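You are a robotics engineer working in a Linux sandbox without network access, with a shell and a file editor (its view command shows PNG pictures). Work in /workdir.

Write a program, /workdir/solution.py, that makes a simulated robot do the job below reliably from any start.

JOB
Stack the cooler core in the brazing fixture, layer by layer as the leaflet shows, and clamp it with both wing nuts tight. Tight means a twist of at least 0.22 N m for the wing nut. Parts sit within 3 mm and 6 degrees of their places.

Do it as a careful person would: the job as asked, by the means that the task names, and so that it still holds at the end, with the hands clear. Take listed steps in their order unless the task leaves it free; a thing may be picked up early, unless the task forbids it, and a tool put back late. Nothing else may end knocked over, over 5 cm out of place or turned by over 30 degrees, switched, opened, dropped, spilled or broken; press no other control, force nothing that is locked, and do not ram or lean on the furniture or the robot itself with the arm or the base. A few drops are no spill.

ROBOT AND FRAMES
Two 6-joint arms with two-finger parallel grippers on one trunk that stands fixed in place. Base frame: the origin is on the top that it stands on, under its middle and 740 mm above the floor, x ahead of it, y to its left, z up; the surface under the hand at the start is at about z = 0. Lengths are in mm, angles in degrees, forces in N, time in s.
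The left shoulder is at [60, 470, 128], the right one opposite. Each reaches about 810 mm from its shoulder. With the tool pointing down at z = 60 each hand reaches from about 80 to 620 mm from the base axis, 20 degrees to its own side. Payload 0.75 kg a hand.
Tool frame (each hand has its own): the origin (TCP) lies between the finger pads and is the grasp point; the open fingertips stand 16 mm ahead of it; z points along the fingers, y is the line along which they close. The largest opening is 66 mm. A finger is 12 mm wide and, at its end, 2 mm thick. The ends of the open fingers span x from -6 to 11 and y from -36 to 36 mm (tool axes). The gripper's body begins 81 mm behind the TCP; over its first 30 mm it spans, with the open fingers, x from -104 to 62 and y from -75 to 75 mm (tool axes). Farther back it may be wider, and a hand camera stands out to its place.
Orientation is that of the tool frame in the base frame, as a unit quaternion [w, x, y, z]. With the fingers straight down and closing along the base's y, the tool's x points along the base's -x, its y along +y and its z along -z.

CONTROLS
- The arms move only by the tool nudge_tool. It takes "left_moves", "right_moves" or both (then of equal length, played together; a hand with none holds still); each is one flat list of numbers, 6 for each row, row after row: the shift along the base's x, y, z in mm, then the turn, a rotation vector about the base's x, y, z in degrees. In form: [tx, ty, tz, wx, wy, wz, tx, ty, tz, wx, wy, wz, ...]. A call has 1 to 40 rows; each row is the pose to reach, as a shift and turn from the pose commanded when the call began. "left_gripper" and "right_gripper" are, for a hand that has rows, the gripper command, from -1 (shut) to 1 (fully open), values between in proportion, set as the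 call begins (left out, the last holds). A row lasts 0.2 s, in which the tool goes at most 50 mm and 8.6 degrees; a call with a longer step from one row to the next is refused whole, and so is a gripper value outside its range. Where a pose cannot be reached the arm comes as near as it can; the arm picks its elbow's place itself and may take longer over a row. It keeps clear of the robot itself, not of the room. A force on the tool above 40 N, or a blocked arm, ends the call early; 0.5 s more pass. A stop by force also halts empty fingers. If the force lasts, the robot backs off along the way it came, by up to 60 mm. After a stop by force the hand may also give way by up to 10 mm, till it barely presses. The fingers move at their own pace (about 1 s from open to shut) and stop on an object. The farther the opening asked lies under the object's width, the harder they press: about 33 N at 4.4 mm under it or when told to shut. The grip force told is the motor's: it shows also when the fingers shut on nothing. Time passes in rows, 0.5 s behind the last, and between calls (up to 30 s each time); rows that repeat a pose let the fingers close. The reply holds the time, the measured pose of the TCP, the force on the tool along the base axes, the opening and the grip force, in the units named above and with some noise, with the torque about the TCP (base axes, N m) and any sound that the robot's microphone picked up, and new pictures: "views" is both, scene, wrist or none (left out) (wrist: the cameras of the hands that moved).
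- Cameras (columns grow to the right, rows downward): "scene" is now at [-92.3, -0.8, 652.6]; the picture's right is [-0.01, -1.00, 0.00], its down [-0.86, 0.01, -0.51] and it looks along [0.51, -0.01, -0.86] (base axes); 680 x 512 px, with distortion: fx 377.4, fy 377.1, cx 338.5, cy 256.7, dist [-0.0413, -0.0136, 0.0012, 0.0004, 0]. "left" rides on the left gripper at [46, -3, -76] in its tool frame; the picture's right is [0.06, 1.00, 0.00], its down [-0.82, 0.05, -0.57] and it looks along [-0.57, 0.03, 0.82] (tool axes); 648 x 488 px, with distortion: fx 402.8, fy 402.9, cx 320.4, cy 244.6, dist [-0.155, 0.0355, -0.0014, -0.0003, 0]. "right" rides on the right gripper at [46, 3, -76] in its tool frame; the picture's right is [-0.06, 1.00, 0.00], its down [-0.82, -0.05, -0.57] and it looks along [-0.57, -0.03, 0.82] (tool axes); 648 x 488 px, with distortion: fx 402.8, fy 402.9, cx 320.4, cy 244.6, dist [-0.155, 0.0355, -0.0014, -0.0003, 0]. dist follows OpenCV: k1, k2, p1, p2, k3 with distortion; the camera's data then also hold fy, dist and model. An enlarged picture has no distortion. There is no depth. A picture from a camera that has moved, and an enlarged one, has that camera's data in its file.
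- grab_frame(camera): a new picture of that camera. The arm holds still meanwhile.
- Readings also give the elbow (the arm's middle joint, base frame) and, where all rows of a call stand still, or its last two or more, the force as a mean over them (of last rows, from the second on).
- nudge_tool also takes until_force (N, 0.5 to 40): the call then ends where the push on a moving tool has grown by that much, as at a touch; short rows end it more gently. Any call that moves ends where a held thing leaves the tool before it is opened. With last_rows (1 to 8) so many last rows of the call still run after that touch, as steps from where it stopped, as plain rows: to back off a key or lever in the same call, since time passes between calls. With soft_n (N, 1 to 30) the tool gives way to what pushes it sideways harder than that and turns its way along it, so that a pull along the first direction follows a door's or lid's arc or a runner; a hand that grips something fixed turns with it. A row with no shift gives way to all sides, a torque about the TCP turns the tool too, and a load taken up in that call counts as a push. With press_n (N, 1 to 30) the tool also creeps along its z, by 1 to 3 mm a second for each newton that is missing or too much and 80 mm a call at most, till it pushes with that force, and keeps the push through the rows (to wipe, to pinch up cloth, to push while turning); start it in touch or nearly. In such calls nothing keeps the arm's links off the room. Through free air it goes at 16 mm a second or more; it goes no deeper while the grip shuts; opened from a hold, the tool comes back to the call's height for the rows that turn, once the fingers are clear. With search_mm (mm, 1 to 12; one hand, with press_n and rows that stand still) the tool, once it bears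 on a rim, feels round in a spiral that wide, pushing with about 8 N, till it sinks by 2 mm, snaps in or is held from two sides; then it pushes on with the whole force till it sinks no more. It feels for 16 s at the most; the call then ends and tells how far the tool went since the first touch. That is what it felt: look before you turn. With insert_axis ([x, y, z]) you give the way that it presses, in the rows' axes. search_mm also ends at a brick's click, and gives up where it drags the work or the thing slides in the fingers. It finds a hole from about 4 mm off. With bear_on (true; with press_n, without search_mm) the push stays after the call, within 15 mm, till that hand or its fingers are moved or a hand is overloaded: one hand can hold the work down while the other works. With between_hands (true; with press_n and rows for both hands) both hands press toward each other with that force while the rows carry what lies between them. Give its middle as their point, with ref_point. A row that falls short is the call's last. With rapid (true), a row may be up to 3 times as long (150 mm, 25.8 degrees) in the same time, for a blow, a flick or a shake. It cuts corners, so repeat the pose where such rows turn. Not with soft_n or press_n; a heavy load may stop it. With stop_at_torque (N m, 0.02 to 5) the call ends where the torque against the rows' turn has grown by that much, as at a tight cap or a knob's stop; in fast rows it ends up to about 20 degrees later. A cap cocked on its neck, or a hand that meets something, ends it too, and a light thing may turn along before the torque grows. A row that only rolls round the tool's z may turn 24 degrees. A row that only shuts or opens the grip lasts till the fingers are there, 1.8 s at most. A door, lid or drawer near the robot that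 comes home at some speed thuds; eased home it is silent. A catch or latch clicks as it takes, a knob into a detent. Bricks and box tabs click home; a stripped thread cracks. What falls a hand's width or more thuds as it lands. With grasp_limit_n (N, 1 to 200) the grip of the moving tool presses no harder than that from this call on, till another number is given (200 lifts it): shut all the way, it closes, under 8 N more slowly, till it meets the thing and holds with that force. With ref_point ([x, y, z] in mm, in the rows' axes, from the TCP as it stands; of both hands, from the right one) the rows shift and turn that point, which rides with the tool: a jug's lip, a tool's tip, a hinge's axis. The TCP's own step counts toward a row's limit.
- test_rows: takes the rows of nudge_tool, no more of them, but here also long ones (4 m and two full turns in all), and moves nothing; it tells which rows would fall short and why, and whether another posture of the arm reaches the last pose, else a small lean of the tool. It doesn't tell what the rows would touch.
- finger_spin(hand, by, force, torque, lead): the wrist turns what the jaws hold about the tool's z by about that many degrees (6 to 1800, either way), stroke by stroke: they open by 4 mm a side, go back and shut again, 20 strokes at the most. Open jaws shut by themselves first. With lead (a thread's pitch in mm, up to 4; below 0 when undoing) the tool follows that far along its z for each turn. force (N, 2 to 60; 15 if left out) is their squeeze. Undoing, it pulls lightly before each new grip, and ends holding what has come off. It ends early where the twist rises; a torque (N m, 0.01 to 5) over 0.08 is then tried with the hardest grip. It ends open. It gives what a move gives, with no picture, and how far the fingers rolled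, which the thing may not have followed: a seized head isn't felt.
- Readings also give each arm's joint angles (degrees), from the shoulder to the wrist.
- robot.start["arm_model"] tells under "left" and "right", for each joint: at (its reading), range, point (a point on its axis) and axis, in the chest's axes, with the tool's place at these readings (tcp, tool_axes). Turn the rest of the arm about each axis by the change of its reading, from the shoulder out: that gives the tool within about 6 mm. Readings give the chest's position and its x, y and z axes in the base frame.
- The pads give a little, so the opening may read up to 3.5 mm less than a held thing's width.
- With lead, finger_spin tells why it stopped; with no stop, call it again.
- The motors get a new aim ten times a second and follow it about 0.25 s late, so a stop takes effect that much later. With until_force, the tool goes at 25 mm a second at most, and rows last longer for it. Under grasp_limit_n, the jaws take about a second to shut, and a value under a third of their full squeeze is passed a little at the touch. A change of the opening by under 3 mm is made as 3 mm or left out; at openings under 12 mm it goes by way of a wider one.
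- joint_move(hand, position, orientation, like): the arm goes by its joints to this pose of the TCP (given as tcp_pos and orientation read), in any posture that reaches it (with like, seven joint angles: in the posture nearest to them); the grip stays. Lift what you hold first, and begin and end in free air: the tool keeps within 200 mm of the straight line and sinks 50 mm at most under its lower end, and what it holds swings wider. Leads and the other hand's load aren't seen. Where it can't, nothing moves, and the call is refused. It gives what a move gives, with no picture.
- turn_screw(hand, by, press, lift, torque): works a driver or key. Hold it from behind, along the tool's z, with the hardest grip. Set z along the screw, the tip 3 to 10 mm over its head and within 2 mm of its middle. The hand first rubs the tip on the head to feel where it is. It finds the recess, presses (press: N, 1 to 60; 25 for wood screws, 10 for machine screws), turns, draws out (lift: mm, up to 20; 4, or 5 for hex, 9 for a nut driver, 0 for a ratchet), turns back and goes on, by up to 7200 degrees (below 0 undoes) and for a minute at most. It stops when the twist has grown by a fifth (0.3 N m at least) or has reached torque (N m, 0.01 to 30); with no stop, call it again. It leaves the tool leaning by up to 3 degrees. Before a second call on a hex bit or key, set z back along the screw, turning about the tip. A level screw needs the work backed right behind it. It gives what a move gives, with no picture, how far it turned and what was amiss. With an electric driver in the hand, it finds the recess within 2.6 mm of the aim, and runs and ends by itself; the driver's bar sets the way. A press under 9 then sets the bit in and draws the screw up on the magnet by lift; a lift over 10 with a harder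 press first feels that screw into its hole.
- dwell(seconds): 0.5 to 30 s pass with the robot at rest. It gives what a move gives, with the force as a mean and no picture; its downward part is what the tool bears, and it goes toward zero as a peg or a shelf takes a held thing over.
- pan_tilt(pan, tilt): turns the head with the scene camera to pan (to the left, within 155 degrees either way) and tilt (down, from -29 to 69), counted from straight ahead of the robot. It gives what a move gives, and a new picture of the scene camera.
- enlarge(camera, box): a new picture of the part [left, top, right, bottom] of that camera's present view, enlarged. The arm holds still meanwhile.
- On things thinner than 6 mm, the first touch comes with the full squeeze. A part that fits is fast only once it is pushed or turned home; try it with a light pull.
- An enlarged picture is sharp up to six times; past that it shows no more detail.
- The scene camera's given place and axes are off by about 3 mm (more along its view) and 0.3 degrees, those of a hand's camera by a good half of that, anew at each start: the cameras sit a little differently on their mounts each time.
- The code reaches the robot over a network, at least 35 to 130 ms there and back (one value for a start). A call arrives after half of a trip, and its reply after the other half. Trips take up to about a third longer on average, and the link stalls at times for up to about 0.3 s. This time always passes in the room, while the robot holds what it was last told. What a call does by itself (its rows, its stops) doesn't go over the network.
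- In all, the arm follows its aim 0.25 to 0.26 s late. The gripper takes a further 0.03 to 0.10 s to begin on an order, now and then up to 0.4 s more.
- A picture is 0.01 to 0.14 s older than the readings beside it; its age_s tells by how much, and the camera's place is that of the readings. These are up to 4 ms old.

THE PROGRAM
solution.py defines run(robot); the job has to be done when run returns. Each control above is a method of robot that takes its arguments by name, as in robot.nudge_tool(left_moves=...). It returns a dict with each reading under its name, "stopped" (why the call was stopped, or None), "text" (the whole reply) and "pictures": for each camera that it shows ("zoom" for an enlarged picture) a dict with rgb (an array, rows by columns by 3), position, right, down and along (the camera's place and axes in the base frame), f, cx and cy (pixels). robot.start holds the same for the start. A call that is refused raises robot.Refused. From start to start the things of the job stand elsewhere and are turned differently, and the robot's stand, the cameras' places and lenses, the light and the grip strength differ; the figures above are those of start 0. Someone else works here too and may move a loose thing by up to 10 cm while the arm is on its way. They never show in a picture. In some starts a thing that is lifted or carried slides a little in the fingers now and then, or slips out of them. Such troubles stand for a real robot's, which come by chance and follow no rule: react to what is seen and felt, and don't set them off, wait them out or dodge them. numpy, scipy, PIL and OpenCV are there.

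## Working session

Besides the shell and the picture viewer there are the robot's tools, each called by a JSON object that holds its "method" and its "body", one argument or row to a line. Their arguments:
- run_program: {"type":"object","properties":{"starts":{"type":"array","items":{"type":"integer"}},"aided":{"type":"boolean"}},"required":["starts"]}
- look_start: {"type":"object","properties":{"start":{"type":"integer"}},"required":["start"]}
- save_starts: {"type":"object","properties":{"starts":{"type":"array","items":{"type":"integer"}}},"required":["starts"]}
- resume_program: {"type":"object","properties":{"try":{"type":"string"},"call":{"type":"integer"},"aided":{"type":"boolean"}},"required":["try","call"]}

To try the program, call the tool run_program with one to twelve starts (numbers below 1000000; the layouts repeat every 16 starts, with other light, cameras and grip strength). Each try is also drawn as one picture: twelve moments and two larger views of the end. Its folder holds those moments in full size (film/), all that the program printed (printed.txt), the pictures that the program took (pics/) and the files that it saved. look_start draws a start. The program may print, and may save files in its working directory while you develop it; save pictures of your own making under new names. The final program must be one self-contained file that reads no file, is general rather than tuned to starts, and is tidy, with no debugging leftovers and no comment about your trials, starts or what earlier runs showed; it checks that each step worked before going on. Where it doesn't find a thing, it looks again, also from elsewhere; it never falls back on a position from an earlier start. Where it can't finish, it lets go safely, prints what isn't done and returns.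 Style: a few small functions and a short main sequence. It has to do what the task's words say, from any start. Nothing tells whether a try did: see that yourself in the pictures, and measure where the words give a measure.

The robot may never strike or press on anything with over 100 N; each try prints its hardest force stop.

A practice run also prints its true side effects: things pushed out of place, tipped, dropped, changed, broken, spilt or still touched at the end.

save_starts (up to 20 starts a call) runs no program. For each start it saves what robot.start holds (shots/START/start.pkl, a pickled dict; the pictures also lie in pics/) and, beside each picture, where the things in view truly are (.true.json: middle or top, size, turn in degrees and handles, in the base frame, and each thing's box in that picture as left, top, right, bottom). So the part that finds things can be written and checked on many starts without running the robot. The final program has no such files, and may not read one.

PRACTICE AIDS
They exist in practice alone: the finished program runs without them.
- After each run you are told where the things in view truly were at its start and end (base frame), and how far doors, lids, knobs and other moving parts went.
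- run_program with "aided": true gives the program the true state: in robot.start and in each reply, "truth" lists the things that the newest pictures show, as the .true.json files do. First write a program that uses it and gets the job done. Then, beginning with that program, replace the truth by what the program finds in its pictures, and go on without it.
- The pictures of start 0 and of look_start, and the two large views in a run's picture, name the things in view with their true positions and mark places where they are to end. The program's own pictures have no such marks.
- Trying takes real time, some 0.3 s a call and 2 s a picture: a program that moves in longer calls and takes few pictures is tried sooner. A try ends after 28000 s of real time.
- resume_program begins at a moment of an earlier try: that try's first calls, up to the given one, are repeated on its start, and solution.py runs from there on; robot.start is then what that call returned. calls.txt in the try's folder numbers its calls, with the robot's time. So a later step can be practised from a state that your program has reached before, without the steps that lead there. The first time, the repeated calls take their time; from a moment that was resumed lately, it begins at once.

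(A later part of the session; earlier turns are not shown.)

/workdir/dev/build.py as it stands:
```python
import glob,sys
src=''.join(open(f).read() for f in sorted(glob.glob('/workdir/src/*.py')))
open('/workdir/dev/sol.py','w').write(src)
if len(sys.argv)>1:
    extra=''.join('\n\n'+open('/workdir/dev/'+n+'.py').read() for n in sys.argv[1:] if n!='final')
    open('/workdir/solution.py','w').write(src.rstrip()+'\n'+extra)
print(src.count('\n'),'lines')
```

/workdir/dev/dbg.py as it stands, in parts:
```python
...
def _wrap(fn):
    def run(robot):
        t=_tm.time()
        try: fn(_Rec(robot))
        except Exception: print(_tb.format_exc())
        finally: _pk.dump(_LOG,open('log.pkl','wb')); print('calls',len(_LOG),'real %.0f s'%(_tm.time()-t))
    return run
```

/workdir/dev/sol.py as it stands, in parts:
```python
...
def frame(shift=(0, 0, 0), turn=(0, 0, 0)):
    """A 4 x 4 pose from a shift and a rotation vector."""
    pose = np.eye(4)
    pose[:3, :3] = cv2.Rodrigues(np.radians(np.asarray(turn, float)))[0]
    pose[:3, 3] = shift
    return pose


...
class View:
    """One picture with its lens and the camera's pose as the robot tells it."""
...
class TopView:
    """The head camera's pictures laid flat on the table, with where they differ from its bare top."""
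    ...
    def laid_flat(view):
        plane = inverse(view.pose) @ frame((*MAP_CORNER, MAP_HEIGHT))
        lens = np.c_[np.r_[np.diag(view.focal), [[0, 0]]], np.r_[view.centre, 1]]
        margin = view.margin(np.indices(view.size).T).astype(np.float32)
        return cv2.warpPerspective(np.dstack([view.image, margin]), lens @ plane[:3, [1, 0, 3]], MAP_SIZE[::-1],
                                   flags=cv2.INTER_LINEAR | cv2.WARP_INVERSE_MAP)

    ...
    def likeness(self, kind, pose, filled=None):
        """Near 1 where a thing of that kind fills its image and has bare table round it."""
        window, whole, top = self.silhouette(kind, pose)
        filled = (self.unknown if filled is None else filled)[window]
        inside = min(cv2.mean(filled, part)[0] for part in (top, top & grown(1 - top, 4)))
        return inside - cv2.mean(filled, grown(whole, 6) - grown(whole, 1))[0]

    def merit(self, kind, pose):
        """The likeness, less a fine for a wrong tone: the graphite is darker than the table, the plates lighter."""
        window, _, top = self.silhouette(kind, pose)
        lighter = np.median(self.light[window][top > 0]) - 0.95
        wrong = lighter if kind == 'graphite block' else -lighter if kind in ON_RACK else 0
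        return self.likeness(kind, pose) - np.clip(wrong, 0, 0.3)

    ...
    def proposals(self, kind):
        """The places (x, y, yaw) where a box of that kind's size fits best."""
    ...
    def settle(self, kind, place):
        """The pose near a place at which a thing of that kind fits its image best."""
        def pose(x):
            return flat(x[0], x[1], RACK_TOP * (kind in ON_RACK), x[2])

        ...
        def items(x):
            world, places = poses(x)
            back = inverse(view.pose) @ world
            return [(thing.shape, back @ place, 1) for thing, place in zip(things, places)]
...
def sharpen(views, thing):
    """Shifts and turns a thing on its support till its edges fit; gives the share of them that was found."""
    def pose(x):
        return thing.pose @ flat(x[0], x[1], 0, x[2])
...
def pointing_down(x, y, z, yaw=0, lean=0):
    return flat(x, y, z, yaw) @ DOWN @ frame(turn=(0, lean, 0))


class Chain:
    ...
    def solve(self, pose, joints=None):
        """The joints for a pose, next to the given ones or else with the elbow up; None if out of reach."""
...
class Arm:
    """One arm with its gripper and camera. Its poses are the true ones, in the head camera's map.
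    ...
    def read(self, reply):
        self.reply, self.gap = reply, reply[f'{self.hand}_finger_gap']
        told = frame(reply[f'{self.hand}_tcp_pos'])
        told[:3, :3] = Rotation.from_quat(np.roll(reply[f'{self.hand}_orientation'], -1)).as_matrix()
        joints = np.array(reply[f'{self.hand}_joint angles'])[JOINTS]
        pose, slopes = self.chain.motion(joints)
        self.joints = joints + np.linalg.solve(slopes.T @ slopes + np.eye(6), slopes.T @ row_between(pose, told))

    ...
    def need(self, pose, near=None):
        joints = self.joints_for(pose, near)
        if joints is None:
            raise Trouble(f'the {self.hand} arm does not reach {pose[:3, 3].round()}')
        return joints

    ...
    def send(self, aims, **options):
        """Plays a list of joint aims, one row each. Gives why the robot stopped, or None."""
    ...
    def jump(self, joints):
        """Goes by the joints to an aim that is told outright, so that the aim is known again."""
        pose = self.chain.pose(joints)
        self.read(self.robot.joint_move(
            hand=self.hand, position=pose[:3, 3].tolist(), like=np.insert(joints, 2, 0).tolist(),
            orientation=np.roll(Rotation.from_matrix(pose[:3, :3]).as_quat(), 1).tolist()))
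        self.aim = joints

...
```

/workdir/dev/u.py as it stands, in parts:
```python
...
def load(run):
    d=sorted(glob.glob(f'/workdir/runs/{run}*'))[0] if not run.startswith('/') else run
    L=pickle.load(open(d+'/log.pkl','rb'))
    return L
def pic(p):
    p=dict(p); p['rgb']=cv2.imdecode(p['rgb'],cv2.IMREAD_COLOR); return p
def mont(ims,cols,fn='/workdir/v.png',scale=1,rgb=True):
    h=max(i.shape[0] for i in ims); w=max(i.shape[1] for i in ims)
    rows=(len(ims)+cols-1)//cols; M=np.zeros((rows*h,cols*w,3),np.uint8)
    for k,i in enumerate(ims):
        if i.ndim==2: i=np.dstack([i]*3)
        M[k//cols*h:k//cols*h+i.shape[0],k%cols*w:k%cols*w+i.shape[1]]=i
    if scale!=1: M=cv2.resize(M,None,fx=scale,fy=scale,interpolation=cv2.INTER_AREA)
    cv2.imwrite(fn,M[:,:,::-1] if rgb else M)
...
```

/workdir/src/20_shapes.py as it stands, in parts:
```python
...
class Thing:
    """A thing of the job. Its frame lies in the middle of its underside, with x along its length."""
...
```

{"method": "run_program", "body": {
  "starts": [16,21]
}}

```text
start 16: the program ran to its end; ended at 162 s after 121 calls; force stops 0; side effects: none; picture: runs/008_start16/film.png
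truly, at the start (base frame, mm): thick side plate middle [502.0, -165.0, 15.0], turned -90.0 degrees; short bar middle [570.0, -140.0, 5.0], turned 46.0 degrees; short bar middle [128.0, -176.0, 5.0], turned -37.0 degrees; wide fin middle [321.0, 310.0, 5.0], turned -93.0 degrees; thin parting sheet middle [417.0, -165.0, 13.0], turned -90.0 degrees; long bar middle [513.0, 241.0, 5.0], turned -87.0 degrees; long bar middle [474.0, 468.0, 5.0], turned 2.0 degrees; narrow fin middle [423.0, 344.0, 5.0], turned -109.0 degrees; thin parting sheet middle [332.0, -165.0, 13.0], turned -90.0 degrees; short bar middle [260.0, 240.0, 5.0], turned 16.0 degrees; short bar middle [414.0, 182.0, 5.0], turned -53.0 degrees; wide fin middle [119.0, 282.0, 5.0], turned -96.0 degrees; thick side plate middle [247.0, -165.0, 15.0], turned -90.0 degrees; graphite block middle [404.0, 48.0, 5.0], turned -90.0 degrees; pressure bar middle [499.0, 44.0, 5.0], turned -80.0 degrees; wing nut middle [387.0, -440.0, 10.0], turned 47.0 degrees
truly, at the end (base frame, mm): thick side plate middle [502.0, -165.0, 15.0], turned -90.0 degrees; short bar middle [570.0, -140.0, 5.0], turned 46.0 degrees; short bar middle [128.0, -176.0, 5.0], turned -37.0 degrees; wide fin middle [321.0, 310.0, 5.0], turned -93.0 degrees; thin parting sheet middle [417.0, -165.0, 13.0], turned -90.0 degrees; long bar middle [513.0, 241.0, 5.0], turned -87.0 degrees; long bar middle [474.0, 468.0, 5.0], turned 2.0 degrees; narrow fin middle [423.0, 344.0, 5.0], turned -109.0 degrees; thin parting sheet middle [332.0, -165.0, 13.0], turned -90.0 degrees; short bar middle [260.0, 240.0, 5.0], turned 16.0 degrees; short bar middle [414.0, 182.0, 5.0], turned -53.0 degrees; wide fin middle [119.0, 282.0, 5.0], turned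 -96.0 degrees; thick side plate middle [247.0, -165.0, 15.0], turned -90.0 degrees; graphite block middle [404.0, 48.0, 5.0], turned -90.0 degrees; pressure bar middle [499.0, 44.0, 5.0], turned -80.0 degrees; wing nut middle [387.0, -440.0, 10.0], turned 47.0 degrees
et']
['thick', 'thick', 'thin ']
fixture [260.32  72.02   0.  ] 90.1311052038261
  fit 3 @15 take_bearings q 0.88/666 x [-4.27 -2.29 -1.6  -2.99 -1.35 -2.09]
  fit 4 @17 take_bearings q 0.90/275 x [ 1.54 -0.04  0.97 -0.02  0.12  0.11]
  fit 5 @20 take_bearings q 0.88/674 x [ 0.8  -0.14 -0.94 -0.07  0.07  0.  ]
  fit 6 @22 take_bearings q 0.88/634 x [-1.31 -0.67  1.15  0.03 -0.07  0.06]
  fit 7 @24 take_bearings q 0.95/523 x [-0.21 -0.51 -0.08  0.01 -0.02  0.03]
  fit 8 @27 take_bearings q 0.89/182 x [ 0.1   0.24  0.33 -0.04  0.01  0.  ]
left [-1.14 -0.05 -0.02  3.62 -1.05 -0.36 -3.79  5.17  1.44  0.4  -1.23 -1.05 -0.07 -0.09 -0.01] 
 [0.13 0.16 0.3  0.08 0.28 0.18 0.78 0.81 1.53 0.16 0.17 0.34 0.08 0.08 0.11]
120 [-0.62 -1.09  2.04 -0.34 -0.02  0.09] [-0.19  0.09  0.62  0.26 -0.26 -0.04] 5
90 [ 1.01 -1.    1.82  0.03  0.05  0.15] [ 0.3   0.41 -0.51 -0.5   0.02  0.09] 5
70 [-0.25  3.46 -0.88  0.25  0.06 -0.2 ] [-0.15 -1.59 -0.3   0.35 -0.04 -0.22] 5
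60 [-1.61 -0.75  2.22 -0.24  0.35  0.8 ] [-0.3  -0.53 -1.69  1.04  0.44 -0.14] 5
90 [ 0.27 -0.77  0.16 -0.38 -0.07  0.1 ] [ 0.2   0.13 -0.04 -0.61 -0.14 -0.15] 5
130 [0.12 0.19 0.89 0.07 0.05 0.16] [-0.51  0.74 -0.64 -0.31  0.17 -0.29] 5
[[-0.34  0.14 -0.05  0.12 -0.18 -0.22]
 [ 0.12  1.81  0.78  0.25  0.14 -0.22]]
  fit 9 @69 take_bearings q 0.96/567 x [ 0.55  3.06  3.52  0.34 -1.78 -0.51]
  fit 10 @72 take_bearings q 0.90/253 x [ 0.22 -0.25  0.32 -0.04  0.02  0.07]
  fit 11 @75 take_bearings q 0.83/721 x [ 1.62 -0.06  1.34  0.04  0.14  0.11]
  fit 12 @77 take_bearings q 0.95/441 x [-0.25  0.24 -0.08 -0.02  0.03 -0.01]
  fit 13 @79 take_bearings q 0.71/492 x [-0.01  0.13 -0.04 -0.02  0.03  0.05]
  fit 14 @82 take_bearings q 0.59/192 x [-0.04  0.15 -0.09 -0.02 -0.01  0.02]
right [ 0.63  0.06  0.16 -1.87 -0.51  1.02  0.85  3.25  0.5  -1.13  2.11  0.49 -0.14 -0.08  0.09] 
 [0.14 0.14 0.29 0.08 0.25 0.19 1.14 0.66 1.5  0.2  0.2  0.57 0.08 0.08 0.11]
120 [-1.46 -0.11  0.39  0.4   0.19 -0.05] [-0.04  0.33 -0.21 -0.16  0.15 -0.08] 5
90 [ 2.08  0.2  -0.82 -0.16 -0.19  0.05] [0.75 0.86 2.15 0.72 0.   0.11] 5
70 [ 0.28 -0.85  2.09  0.07  0.04  0.17] [ 0.7   0.39 -1.68 -0.9  -0.26  0.32] 5
60 [-0.62  0.14  1.07 -0.22  0.21  0.02] [0.15 0.04 0.79 0.18 0.12 0.05] 5
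90 [-0.05  0.47  0.94  0.47  0.07 -0.04] [-0.69  1.    0.77 -0.75 -0.13 -0.15] 5
130 [-0.68  0.26 -0.32 -0.02  0.19 -0.19] [ 0.54  0.41 -0.14 -0.05  0.41 -0.13] 5
[[-0.28  0.11 -0.31 -0.36 -0.22  0.14]
 [ 0.14  1.58  0.71  0.15  0.38  0.5 ]]
calls 122 real 103 s

start 21: the program ran to its end; ended at 164 s after 122 calls; force stops 0; side effects: none; picture: runs/008_start21/film.png
truly, at the start (base frame, mm): thick side plate middle [564.0, -285.0, 15.0], turned -95.0 degrees; short bar middle [321.0, -383.0, 5.0], turned 76.0 degrees; short bar middle [79.0, -344.0, 5.0], turned -161.0 degrees; wide fin middle [311.0, 142.0, 5.0], turned -170.0 degrees; thin parting sheet middle [479.0, -278.0, 13.0], turned -95.0 degrees; long bar middle [572.0, 230.0, 5.0], turned -116.0 degrees; long bar middle [455.0, 229.0, 5.0], turned -106.0 degrees; narrow fin middle [380.0, 284.0, 5.0], turned -78.0 degrees; thin parting sheet middle [395.0, -270.0, 13.0], turned -95.0 degrees; short bar middle [106.0, 118.0, 5.0], turned 52.0 degrees; short bar middle [156.0, -85.0, 5.0], turned 54.0 degrees; wide fin middle [133.0, 301.0, 5.0], turned 18.0 degrees; thick side plate middle [310.0, -263.0, 15.0], turned -95.0 degrees; graphite block middle [389.0, -29.0, 5.0], turned -85.0 degrees; pressure bar middle [507.0, -60.0, 5.0], turned -97.0 degrees; wing nut middle [224.0, -350.0, 10.0], turned -117.0 degrees
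truly, at the end (base frame, mm): thick side plate middle [564.0, -285.0, 15.0], turned -95.0 degrees; short bar middle [321.0, -383.0, 5.0], turned 76.0 degrees; short bar middle [79.0, -344.0, 5.0], turned -161.0 degrees; wide fin middle [311.0, 142.0, 5.0], turned -170.0 degrees; thin parting sheet middle [479.0, -278.0, 13.0], turned -95.0 degrees; long bar middle [572.0, 230.0, 5.0], turned -116.0 degrees; long bar middle [455.0, 229.0, 5.0], turned -106.0 degrees; narrow fin middle [380.0, 284.0, 5.0], turned -78.0 degrees; thin parting sheet middle [395.0, -270.0, 13.0], turned -95.0 degrees; short bar middle [106.0, 118.0, 5.0], turned 52.0 degrees; short bar middle [156.0, -85.0, 5.0], turned 54.0 degrees; wide fin middle [133.0, 301.0, 5.0], turned 18.0 degrees; thick side plate middle [310.0, -263.0, 15.0], turned -95.0 degrees; graphite block middle [389.0, -29.0, 5.0], turned -85.0 degrees; pressure bar middle [507.0, -60.0, 5.0], turned -97.0 degrees; wing nut middle [224.0, -350.0, 10.0], turned -117.0 degrees
n ', 'thick']
fixture [257.35 -30.35   0.  ] 89.91332794286902
  fit 3 @16 take_bearings q 0.93/746 x [-1.85  2.34  1.25  0.72  0.1   2.69]
  fit 4 @19 take_bearings q 0.90/212 x [ 0.71  0.59  0.81 -0.03  0.09  0.04]
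  fit 5 @22 take_bearings q 0.92/675 x [-0.65 -0.04 -0.42 -0.16  0.09  0.04]
  fit 6 @24 take_bearings q 0.91/593 x [ 1.04  0.28  0.09 -0.01 -0.05 -0.05]
  fit 7 @26 take_bearings q 0.95/282 x [-0.04  0.34  0.02 -0.1  -0.    0.04]
  fit 8 @29 take_bearings q 0.96/183 x [ 0.06  0.66  0.23 -0.05  0.05  0.02]
left [ 0.81  0.55 -0.55 -1.65  0.05 -1.51 -1.55  0.7   0.89 -2.11 -0.91  0.8  -0.13 -0.06 -0.03] 
 [0.11 0.14 0.3  0.07 0.29 0.16 0.86 0.63 1.66 0.16 0.17 0.35 0.08 0.08 0.1 ]
120 [-0.66 -0.86  1.07 -0.33 -0.11 -0.  ] [ 0.06 -0.33  0.73 -0.91  0.39  0.02] 5
90 [ 0.15 -0.2   2.06 -0.31 -0.11 -0.15] [ 0.04 -0.14  0.58 -0.32 -0.41  0.16] 5
70 [ 0.28  0.   -0.75  0.25  0.04  0.05] [-0.07 -0.11  1.28 -0.76 -0.1   0.07] 5
60 [ 0.26 -0.5   0.82 -0.07 -0.01 -0.4 ] [-0.07 -0.1   0.3  -0.7   0.07 -0.22] 5
90 [ 1.63 -0.49 -0.43 -0.2  -0.28 -0.09] [-0.68  0.58 -0.21 -0.64 -0.28  0.11] 5
130 [-0.07 -1.05  0.26  0.06  0.16  0.37] [ 0.03 -0.36  0.99 -0.52 -0.   -0.26] 5
[[-0.25  0.06 -0.21 -0.08 -0.15 -0.25]
 [ 0.13  1.86  0.69 -0.02  0.24  0.21]]
  fit 9 @71 take_bearings q 0.95/559 x [ 3.43 -2.59 -2.21  0.8  -1.22  2.41]
  fit 10 @73 take_bearings q 0.95/420 x [-0.38  0.68  0.98 -0.18  0.02  0.02]
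  fit 11 @76 take_bearings q 0.95/657 x [ 1.06 -0.2   0.69 -0.02  0.06  0.11]
  fit 12 @78 take_bearings q 0.84/470 x [ 0.52  0.51  0.61 -0.01 -0.09 -0.04]
  fit 13 @80 take_bearings q 0.93/566 x [-0.18  0.16  0.25 -0.04 -0.   -0.02]
  fit 14 @83 take_bearings q 0.91/418 x [-0.11  0.32 -0.05  0.03  0.01  0.07]
right [-0.05  0.07  0.08 -0.21  0.87  2.68 -0.85 -0.66  0.39 -0.71 -1.38 -0.56 -0.1  -0.16  0.02] 
 [0.12 0.15 0.28 0.08 0.27 0.16 0.75 0.68 1.55 0.16 0.17 0.34 0.08 0.08 0.09]
120 [-0.75  0.46  2.23  0.44 -0.37 -0.04] [ 0.61  0.26  0.78 -0.34  0.18 -0.03] 5
90 [-0.12  0.89  0.68  0.2   0.04  0.11] [ 0.01  1.17  0.45  0.52 -0.62  0.11] 5
70 [ 1.21 -1.25  0.81 -0.07  0.33  0.14] [-0.05 -0.25 -0.02  0.34 -0.12 -0.32] 5
60 [-1.25 -1.16  0.41 -0.27  0.01 -0.07] [-0.28  0.22 -0.34  0.63 -0.29 -0.22] 5
90 [ 0.29  2.07 -0.73  0.28 -0.2  -0.26] [-0.04  0.2   0.32 -0.84  0.68 -0.18] 5
130 [-1.34 -0.12 -1.23 -0.14 -0.1   0.19] [ 0.33  0.57  0.06  0.05 -0.13 -0.05] 5
[[ 0.05  0.19 -0.23 -0.19 -0.59  0.21]
 [ 0.47  2.    0.72 -0.03  0.34  0.37]]
calls 123 real 105 s
```

```bash
cd /workdir/dev && cat >> d.py <<'EOF'
class Fake:
    def __init__(s,L): s.start=dict(L[0][2]); s.start['pictures']={k:pic(v) for k,v in s.start['pictures'].items()}
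def trace(L,hand):
    """(index, name, time, aim, joints, reply, kwargs) for each move of a hand"""
    a=Arm(Fake(L),hand); cmd=a.chain.pose(a.joints); out=[]; aim=a.joints
    for i,(n,k,r,_) in enumerate(L):
        if 'refused' in r or hand+'_tcp_pos' not in r: continue
        if n=='joint_move' and k['hand']==hand: cmd=frame(k['position']); cmd[:3,:3]=Rotation.from_quat(np.roll(k['orientation'],-1)).as_matrix()
        elif hand+'_moves' in k:
            row=np.array(k[hand+'_moves'][-6:]); c=frame(turn=row[3:])@cmd; c[:3,3]=cmd[:3,3]+row[:3]; cmd=c
        elif n!='dwell': continue
        a.read(r); aim=a.chain.solve(cmd,a.joints); out.append((i,n,r['time'],aim,a.joints,r,k))
    return out
EOF
cat > t8.py <<'EOF'
from d import *
L=load('008_start16'); T=trace(L,'left'); p=None
for i,n,t,aim,q,r,k in T:
    if 29<i<66: print(i,'%.1f'%t,len(k['left_moves'])//6,' | '.join('%5.2f %5.2f %5.2f'%(aim[j]-p[0][j],q[j]-p[1][j],q[j]-aim[j]) for j in range(6)))
    p=aim,q
V=[View(pic(r['pictures']['zoom'])) for n,k,r,c in L if n=='enlarge'][:6]
top=TopView(V); La=np.array([top.laid_flat(v) for v in V]); best=np.take_along_axis(La,La[...,3:].argmax(0)[None],0)[0][...,:3]
mont([np.clip(best*1.3,0,255).astype(np.uint8)[::-1,::-1],(top.unknown*255).astype(np.uint8)[::-1,::-1]],2,scale=.55)
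for p in top.proposals('thick plate'):
    t=Thing('thick plate',top.settle('thick plate',p)); print(np.round(p),top.likeness(t.kind,t.pose),top.merit(t.kind,t.pose),sharpen(V,t))
EOF
python3 t8.py
```

```text
30 56.0 1  0.00  0.00 -0.15 |  0.19  0.07  0.03 |  0.17  0.44  0.09 | -0.29  0.03  0.24 | -0.00 -0.46 -0.20 |  0.00 -0.21 -0.15
31 56.7 1 -0.00  0.05 -0.10 | -0.00  0.08  0.11 |  0.00  0.01  0.10 | -0.28 -0.43  0.08 | -0.00 -0.03 -0.23 |  0.29  0.26 -0.18
32 57.5 1 -0.00  0.04 -0.06 |  0.00  0.06  0.17 | -0.81 -0.11  0.80 |  0.24  0.01 -0.14 |  0.42  0.33 -0.31 | -0.00  0.06 -0.11
33 58.3 1  0.00 -0.01 -0.07 |  0.00 -0.01  0.16 | -0.20 -0.30  0.71 |  0.00 -0.00 -0.15 |  0.18  0.30 -0.19 |  0.00 -0.01 -0.13
34 59.0 1  0.00  0.01 -0.05 |  0.21  0.03 -0.02 | -0.00 -0.05  0.65 | -0.00 -0.01 -0.15 |  0.00  0.15 -0.05 |  0.00  0.01 -0.12
35 60.0 2 -0.43 -0.35  0.02 |  2.21  2.29  0.05 |  4.08  3.03 -0.40 |  0.34  0.38 -0.11 | -6.22 -5.47  0.71 | -0.46 -0.29  0.05
36 60.8 1  0.00  0.01  0.03 | -0.00  0.08  0.13 |  0.39  0.47 -0.32 |  0.21  0.01 -0.31 | -0.31 -0.58  0.45 | -0.25  0.02  0.31
37 61.6 1  0.00 -0.01  0.02 | -0.00 -0.00  0.13 |  0.00  0.22 -0.11 |  0.19  0.35 -0.15 |  0.76  0.39  0.08 | -0.26 -0.45  0.12
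38 62.4 1 -0.00 -0.00  0.02 | -2.04 -0.34  1.83 | -0.00  0.22  0.11 | -0.38 -0.26 -0.03 | -0.90 -0.87  0.12 |  0.48  0.54  0.18
39 63.1 1 -0.00  0.01  0.03 | -0.12 -0.07  1.88 |  0.00  0.06  0.17 |  0.23 -0.00 -0.27 | -0.00 -0.04  0.07 | -0.36 -0.21  0.34
40 63.9 1 -0.00 -0.01  0.03 | -0.10 -0.05  1.93 |  0.00  0.03  0.21 |  0.10  0.01 -0.36 | -0.00 -0.05  0.03 | -0.12 -0.00  0.46
41 64.9 2  0.32  0.05 -0.24 |  3.98  1.76 -0.28 |  1.94  2.06  0.33 | -0.48 -0.16 -0.04 | -3.11 -3.08  0.06 |  0.39 -0.18 -0.10
42 65.7 1  0.09  0.00 -0.34 |  0.30  0.55 -0.04 | -0.99 -0.44  0.88 |  0.00  0.07  0.04 | -0.00 -0.09 -0.03 |  0.29 -0.01 -0.41
43 66.4 1  0.05  0.05 -0.34 | -0.00  0.05  0.01 | -0.49 -0.58  0.79 | -0.00 -0.00  0.03 |  0.55  0.23 -0.35 |  0.23  0.01 -0.62
44 67.2 1  0.00  0.01 -0.33 |  0.00  0.02  0.02 | -0.00 -0.06  0.73 | -0.00  0.10  0.14 |  0.44  0.64 -0.14 |  0.21  0.45 -0.38
45 68.0 1  0.00  0.18 -0.15 |  0.10  0.19  0.11 | -0.00 -0.14  0.59 | -0.12 -0.31 -0.06 | -0.32 -0.28 -0.10 | -1.06 -0.27  0.42
46 68.8 1 -0.00  0.00 -0.15 | -0.00  0.01  0.12 |  0.00 -0.01  0.58 | -0.14  0.00  0.08 |  0.38 -0.00 -0.49 |  1.18  0.11 -0.66
47 69.5 1 -0.33 -0.10  0.09 |  0.52  0.26 -0.14 |  1.69  1.30  0.19 |  0.58  0.61  0.11 | -2.67 -2.05  0.14 | -0.00  0.60 -0.06
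48 70.3 1  0.00  0.03  0.12 |  0.35  0.25 -0.25 | -0.00  0.19  0.38 | -0.57 -0.49  0.20 | -0.04 -0.29 -0.12 | -0.98 -0.61  0.31
49 71.1 1 -0.00 -0.03  0.10 |  0.00  0.25  0.00 | -0.00  0.02  0.40 | -0.15 -0.31  0.04 | -0.04 -0.04 -0.12 |  1.14  0.71 -0.12
50 72.0 1  0.00  0.02  0.11 | -0.00  0.05  0.05 | -0.79 -0.09  1.10 |  0.21  0.07 -0.11 |  0.93  0.49 -0.56 | -1.03 -0.60  0.30
51 72.7 1 -0.00 -0.07  0.04 |  0.00 -0.02  0.03 | -0.38 -0.67  0.81 |  0.11  0.01 -0.21 |  0.17  0.50 -0.24 | -0.00 -0.00  0.30
52 73.5 1  0.00 -0.04 -0.00 |  0.50  0.61  0.14 | -0.00 -0.16  0.65 |  0.24  0.46  0.02 |  0.10  0.19 -0.14 | -0.10 -0.39  0.02
53 74.5 2  0.00  0.01  0.01 | -5.46 -3.77  1.83 | -2.09 -1.82  0.92 | -0.24 -0.19  0.06 |  4.48  4.09 -0.54 |  0.43  0.35 -0.06
54 75.3 1 -0.00  0.02  0.03 |  0.00 -0.08  1.75 | -0.00 -0.10  0.81 |  0.00 -0.05  0.01 |  0.25  0.35 -0.43 | -0.17  0.02  0.13
55 76.0 1 -0.00 -0.00  0.03 |  0.00 -0.15  1.60 |  0.86  0.15  0.11 |  0.00  0.01  0.02 | -0.60 -0.11  0.06 | -0.07 -0.00  0.20
56 76.8 1  0.00 -0.03 -0.01 | -0.00  0.01  1.61 |  0.27  0.30  0.14 | -0.00 -0.02  0.01 | -0.45 -0.34  0.18 | -0.07 -0.00  0.27
57 77.6 1 -0.00  0.00 -0.00 |  0.00 -0.04  1.57 | -0.00  0.01  0.15 |  0.10  0.04 -0.05 | -0.17 -0.24  0.11 | -0.14 -0.27  0.14
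58 78.4 1 -0.00 -0.00 -0.00 |  0.00 -0.01  1.55 |  0.04  0.04  0.14 |  0.06 -0.00 -0.11 |  0.00 -0.03  0.08 |  0.33 -0.00 -0.19
59 79.5 3  0.00 -0.01 -0.01 | -2.79 -2.55  1.79 | -5.84 -5.20  0.78 | -0.00  0.02 -0.09 |  8.71  8.46 -0.18 |  0.20  0.31 -0.08
60 80.3 1 -0.00  0.01 -0.00 |  0.00 -0.13  1.66 |  0.82  0.06  0.02 |  0.07 -0.01 -0.17 | -0.59 -0.27  0.15 | -0.40  0.01  0.33
61 81.1 1 -0.00 -0.11 -0.11 |  0.00 -0.04  1.63 |  0.28  0.21 -0.05 |  0.04  0.32  0.12 | -0.26 -0.35  0.06 | -0.17 -0.73 -0.23
62 81.9 1  0.00  0.01 -0.10 |  0.00 -0.02  1.61 |  0.13  0.03 -0.16 | -0.10 -0.09  0.13 |  0.00  0.00  0.06 |  0.39  0.55 -0.07
63 82.6 1  0.00  0.05 -0.05 | -0.00 -0.02  1.59 |  0.11  0.21 -0.05 | -0.00  0.00  0.13 | -0.00  0.03  0.10 | -0.16  0.03  0.11
64 83.4 1  0.00 -0.00 -0.05 | -0.25 -0.04  1.81 |  0.00  0.10  0.05 | -0.12 -0.00  0.25 | -0.18 -0.13  0.14 | -0.09 -0.43 -0.22
65 88.0 20 -84.71 -84.55  0.11 | -33.28 -34.11  0.98 |  7.08  7.09  0.06 | -0.30 -0.56 -0.01 | 26.90 26.28 -0.48 | -84.17 -83.82  0.13
[ 254. -166.   90.] 0.8498541857180535 0.8498542 0.9967188
[406.  52.  90.] 0.9285184577366589 0.6784592 0.86662966
[ 338. -166.   90.] 0.8895521595372018 0.8895522 0.9328806
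[118. 277.  85.] 0.6528823448003526 0.65288234 0.7154245
[ 424. -166.   90.] 0.875766077290008 0.8757661 0.8784283
[ 514. -166.   90.] 0.8204595907701231 0.8204596 1.0
[323. 319.  85.] 0.7464234703937773 0.65850383 0.63781464
[423. 349.  75.] 0.5185604042951042 0.5185604 0.7408782
[506.  29.  95.] 0.4409604556384723 0.16708338 0.6023455
[499.  66. 105.] 0.4433990235923416 0.16898537 0.5981873
[236. 104.  90.] 0.5089760981249076 0.3160408 0.64811045
[ 462. -220.    0.] 0.32918530185157674 0.3291853 0.4815875
[236.  42.  90.] 0.506848414542203 0.3636024 0.6149506
[ 462. -112.    0.] 0.37569211414238846 0.3756921 0.6455958
```

View /workdir/v.png

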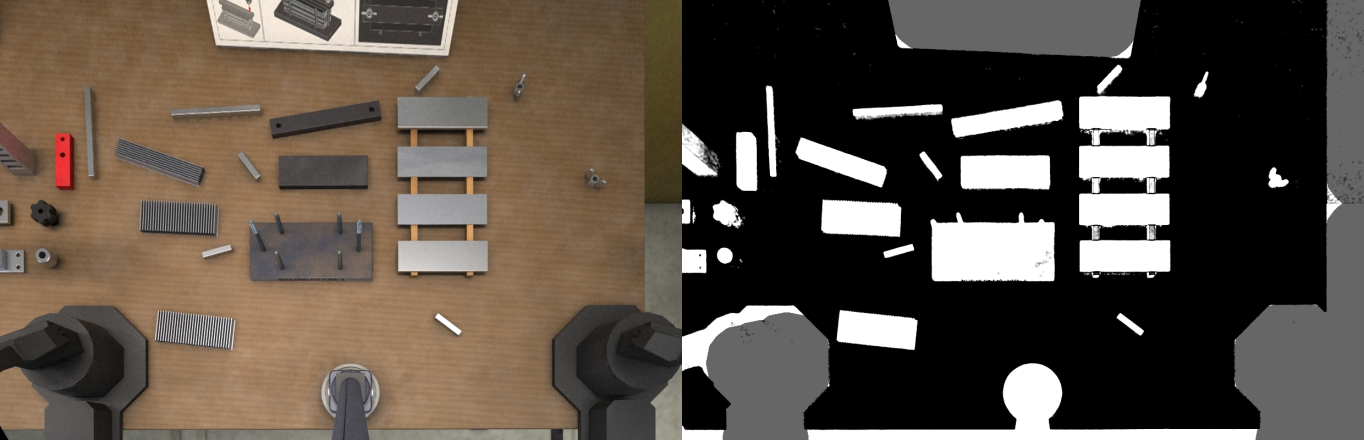

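```bash
cd /workdir/dev && python3 - <<'EOF'
import pickle,numpy as np
for k,p in pickle.load(open('../runs/008_start16/things.pkl','rb')): print(k,p[:3,3].round(),end='; ')
EOF
cat > x2.py <<'EOF'
def _exp(robot):
    arm=Arm(robot,'left'); arm.jump(arm.need(pointing_down(260,70,180,-90)))
    for d in (2,.3,.2,.2,-.3,-.3,-.3,-.3,-.3,-1,-2,-.2,-.2,.5,.5,.5,1,3,-3,3):
        arm.send([arm.aim+d*np.array([1,1,1,1,1,1])]); out=[arm.joints-arm.aim]
        for t in (.5,.5,1,2):
            arm.read(robot.dwell(seconds=t)); out.append(arm.joints-arm.aim)
        print('%4.1f'%d,' | '.join(' '.join('%4.0f'%(100*o[j]) for o in out) for j in range(6)))
run=_wrap(_exp)
EOF
python3 build.py dbg x2
```

```text
long bar [513. 244.   0.]; long bar [475. 472.   0.]; wide fin [117. 282.   0.]; graphite block [405.  50.   0.]; pressure bar [500.  47.   0.]; wide fin [322. 312.   0.]; fixture [260.  72.   0.]; narrow fin [423. 347.   0.]; thick plate [ 247. -163.   12.]; thick plate [ 330. -163.   12.]; thin sheet [ 418. -163.   12.]; short bar [414. 185.   0.]; short bar [260. 242.   0.]; wing nut [ 555. -303.    0.]; short bar [ 129. -174.    0.]; wing nut [ 389. -438.    0.]; short bar [ 572. -138.    0.]; 851 lines
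```

{"method": "run_program", "body": {
  "starts": [3]
}}

```text
start 3: the program ran to its end; ended at 128 s after 87 calls; force stops 0; side effects: none; picture: runs/009_start3/film.png
truly, at the start (base frame, mm): thick side plate middle [535.0, -147.0, 15.0], turned -82.0 degrees; short bar middle [478.0, -330.0, 5.0], turned -129.0 degrees; short bar middle [281.0, -352.0, 5.0], turned -155.0 degrees; wide fin middle [423.0, 132.0, 5.0], turned -98.0 degrees; thin parting sheet middle [451.0, -159.0, 13.0], turned -82.0 degrees; long bar middle [493.0, 300.0, 5.0], turned 95.0 degrees; long bar middle [460.0, 305.0, 5.0], turned -90.0 degrees; narrow fin middle [352.0, 362.0, 5.0], turned 35.0 degrees; thin parting sheet middle [367.0, -172.0, 13.0], turned -82.0 degrees; short bar middle [183.0, -302.0, 5.0], turned -87.0 degrees; short bar middle [381.0, -21.0, 5.0], turned -84.0 degrees; wide fin middle [106.0, 304.0, 5.0], turned 134.0 degrees; thick side plate middle [283.0, -185.0, 15.0], turned -82.0 degrees; graphite block middle [555.0, 159.0, 5.0], turned 88.0 degrees; pressure bar middle [496.0, 70.0, 5.0], turned -90.0 degrees; wing nut middle [361.0, -308.0, 10.0], turned -4.0 degrees
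truly, at the end (base frame, mm): thick side plate middle [535.0, -147.0, 15.0], turned -82.0 degrees; short bar middle [478.0, -330.0, 5.0], turned -129.0 degrees; short bar middle [281.0, -352.0, 5.0], turned -155.0 degrees; wide fin middle [423.0, 132.0, 5.0], turned -98.0 degrees; thin parting sheet middle [451.0, -159.0, 13.0], turned -82.0 degrees; long bar middle [493.0, 300.0, 5.0], turned 95.0 degrees; long bar middle [460.0, 305.0, 5.0], turned -90.0 degrees; narrow fin middle [352.0, 362.0, 5.0], turned 35.0 degrees; thin parting sheet middle [367.0, -172.0, 13.0], turned -82.0 degrees; short bar middle [183.0, -302.0, 5.0], turned -87.0 degrees; short bar middle [381.0, -21.0, 5.0], turned -84.0 degrees; wide fin middle [106.0, 304.0, 5.0], turned 134.0 degrees; thick side plate middle [283.0, -185.0, 15.0], turned -82.0 degrees; graphite block middle [555.0, 159.0, 5.0], turned 88.0 degrees; pressure bar middle [496.0, 70.0, 5.0], turned -90.0 degrees; wing nut middle [361.0, -308.0, 10.0], turned -4.0 degrees
0 |  155  152  149  147  146 |   51   51   51   47   41 |  -10  -12  -14  -17  -19 |   25   17   12   13   14 |   43   43   43   43   43
-0.3   12   13   12   12    8 |  171  170  167  163  164 |   59   50   49   47   38 |   -7  -18  -17  -17  -13 |   37   39   16   14   16 |   34   35   35   35   33
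-1.0   13   15   14   15   14 |  257  243  240  228  218 |   61   56   53   60   60 |    5   -8   -8  -10  -11 |   40   12   11    9    4 |    3    1    0    1    1
-2.0   15   12   10   10    6 |  246  238  232  226  216 |  101   95   89   84   77 |   15    2    4    2    5 |   20    8    1   -8   -5 |    7    5    5    5    2
-0.2   19   14   13   15   12 |  234  230  227  220  213 |   72   66   60   55   45 |  -16  -21  -15  -23  -18 |   14   12   14   12   12 |   11    8   12   13   11
-0.2    9    9    9    5    2 |  235  226  226  223  213 |   59   56   48   38   32 |    1    1   -2    3   -1 |   20   22   23   27   22 |    9    8    4    6    5
 0.5  -18  -13  -12   -9   -7 |  163  158  155  150  149 |   -1   26   31   39   47 |  -23  -21  -20  -22  -20 |  -25  -35  -36  -37  -39 |  -16   -8   -8   -6   -5
 0.5  -15  -13  -14  -15  -11 |   96   95  100   98   95 |   28   39   39   47   55 |  -18  -16  -20  -13  -19 |  -51  -50  -48  -48  -49 |  -25  -24  -24  -25  -27
 0.5  -12  -18  -16  -17  -14 |   46   48   50   50   56 |   14   21   23   27   28 |  -18    1   -2    3    0 |  -51  -28  -24  -26  -18 |  -25  -29  -27  -28  -26
 1.0  -11  -11   -8   -7   -3 |   10   21   20   20   26 |   -4   -4    4   12   18 |  -24  -27  -28  -28  -31 |  -37  -28  -32  -24  -27 |  -32  -27  -25  -33  -31
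Traceback (most recent call last):
  File "solution.py", line 887, in run
    try: fn(_Rec(robot))
         ~~^^^^^^^^^^^^^
  File "solution.py", line 896, in _exp
    arm.send([arm.aim+d*np.array([1,1,1,1,1,1])]); out=[arm.joints-arm.aim]
    ~~~~~~~~^^^^^^^^^^^^^^^^^^^^^^^^^^^^^^^^^^^^^
  File "solution.py", line 701, in send
    self.read(self.robot.nudge_tool(**{f'{self.hand}_moves': rows.tolist()}, **options))
              ~~~~~~~~~~~~~~~~~~~~~^^^^^^^^^^^^^^^^^^^^^^^^^^^^^^^^^^^^^^^^^^^^^^^^^^^^
  File "solution.py", line 864, in f
    try: r=getattr(s.r,n)(**k)
           ~~~~~~~~~~~~~~^^^^^
Refused: row 1 steps farther than a row can; nothing moved

calls 88 real 59 s
```

```bash
cd /workdir && cat runs/009_start3/printed.txt; tail -3 runs/009_start3/calls.txt
```

```text
 2.0  -30  -19  -17  -16  -15 |   60   58   59   58   59 |  -11    8   11   18   27 |  -27  -17  -19  -17  -12 |  -46  -38  -35  -35  -39 |  -27  -17  -16  -20  -19
 0.3  -24  -17  -15  -19  -15 |   32   35   38   34   40 |   -5    1    1   12   14 |  -12  -10  -12   -8  -11 |  -38  -30  -27  -29  -24 |  -30  -17  -16  -18  -20
 0.2  -14  -10   -7   -8   -1 |   24   27   25   28   34 |    6   11   18   24   28 |  -26  -27  -32  -27  -27 |  -41  -37  -38  -38  -37 |  -21  -18  -16  -17  -14
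 0.2  -16  -13  -11  -11  -12 |   16   18   19   22   24 |   11   15   19   23   30 |  -11  -13  -13  -10  -11 |  -26  -26  -26  -25  -26 |  -32  -30  -29  -29  -30
-0.3   16   17   15   13    9 |   55   56   57   61   65 |   62   58   55   45   38 |    3   -2   -3   -0    3 |    5    5    5    3    4 |   -1    0   -1   -2    4
-0.3    9   10    9    7    5 |   91   90   93   93   95 |   72   67   59   53   44 |   24   21   20   11   12 |   27   23   26   20   18 |    5    1    1   -0    7
-0.3   22   16   17   14   11 |  128  124  125  126  121 |   40   41   32   25   24 |   -7   -5  -12   -8   -6 |   45   36   32   34   31 |   33   25   26   24   22
-0.3   23   22   21   22   20 |  155  152  149  147  146 |   51   51   51   47   41 |  -10  -12  -14  -17  -19 |   25   17   12   13   14 |   43   43   43   43   43
-0.3   12   13   12   12    8 |  171  170  167  163  164 |   59   50   49   47   38 |   -7  -18  -17  -17  -13 |   37   39   16   14   16 |   34   35   35   35   33
-1.0   13   15   14   15   14 |  257  243  240  228  218 |   61   56   53   60   60 |    5   -8   -8  -10  -11 |   40   12   11    9    4 |    3    1    0    1    1
-2.0   15   12   10   10    6 |  246  238  232  226  216 |  101   95   89   84   77 |   15    2    4    2    5 |   20    8    1   -8   -5 |    7    5    5    5    2
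-0.2   19   14   13   15   12 |  234  230  227  220  213 |   72   66   60   55   45 |  -16  -21  -15  -23  -18 |   14   12   14   12   12 |   11    8   12   13   11
-0.2    9    9    9    5    2 |  235  226  226  223  213 |   59   56   48   38   32 |    1    1   -2    3   -1 |   20   22   23   27   22 |    9    8    4    6    5
 0.5  -18  -13  -12   -9   -7 |  163  158  155  150  149 |   -1   26   31   39   47 |  -23  -21  -20  -22  -20 |  -25  -35  -36  -37  -39 |  -16   -8   -8   -6   -5
 0.5  -15  -13  -14  -15  -11 |   96   95  100   98   95 |   28   39   39   47   55 |  -18  -16  -20  -13  -19 |  -51  -50  -48  -48  -49 |  -25  -24  -24  -25  -27
 0.5  -12  -18  -16  -17  -14 |   46   48   50   50   56 |   14   21   23   27   28 |  -18    1   -2    3    0 |  -51  -28  -24  -26  -18 |  -25  -29  -27  -28  -26
 1.0  -11  -11   -8   -7   -3 |   10   21   20   20   26 |   -4   -4    4   12   18 |  -24  -27  -28  -28  -31 |  -37  -28  -32  -24  -27 |  -32  -27  -25  -33  -31
Traceback (most recent call last):
  File "solution.py", line 887, in run
    try: fn(_Rec(robot))
         ~~^^^^^^^^^^^^^
  File "solution.py", line 896, in _exp
    arm.send([arm.aim+d*np.array([1,1,1,1,1,1])]); out=[arm.joints-arm.aim]
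    ~~~~~~~~^^^^^^^^^^^^^^^^^^^^^^^^^^^^^^^^^^^^^
  File "solution.py", line 701, in send
    self.read(self.robot.nudge_tool(**{f'{self.hand}_moves': rows.tolist()}, **options))
              ~~~~~~~~~~~~~~~~~~~~~^^^^^^^^^^^^^^^^^^^^^^^^^^^^^^^^^^^^^^^^^^^^^^^^^^^^
  File "solution.py", line 864, in f
    try: r=getattr(s.r,n)(**k)
           ~~~~~~~~~~~~~~^^^^^
Refused: row 1 steps farther than a row can; nothing moved

calls 88 real 59 s
84 124.0 s dwell
85 125.6 s dwell
86 128.2 s dwell
```

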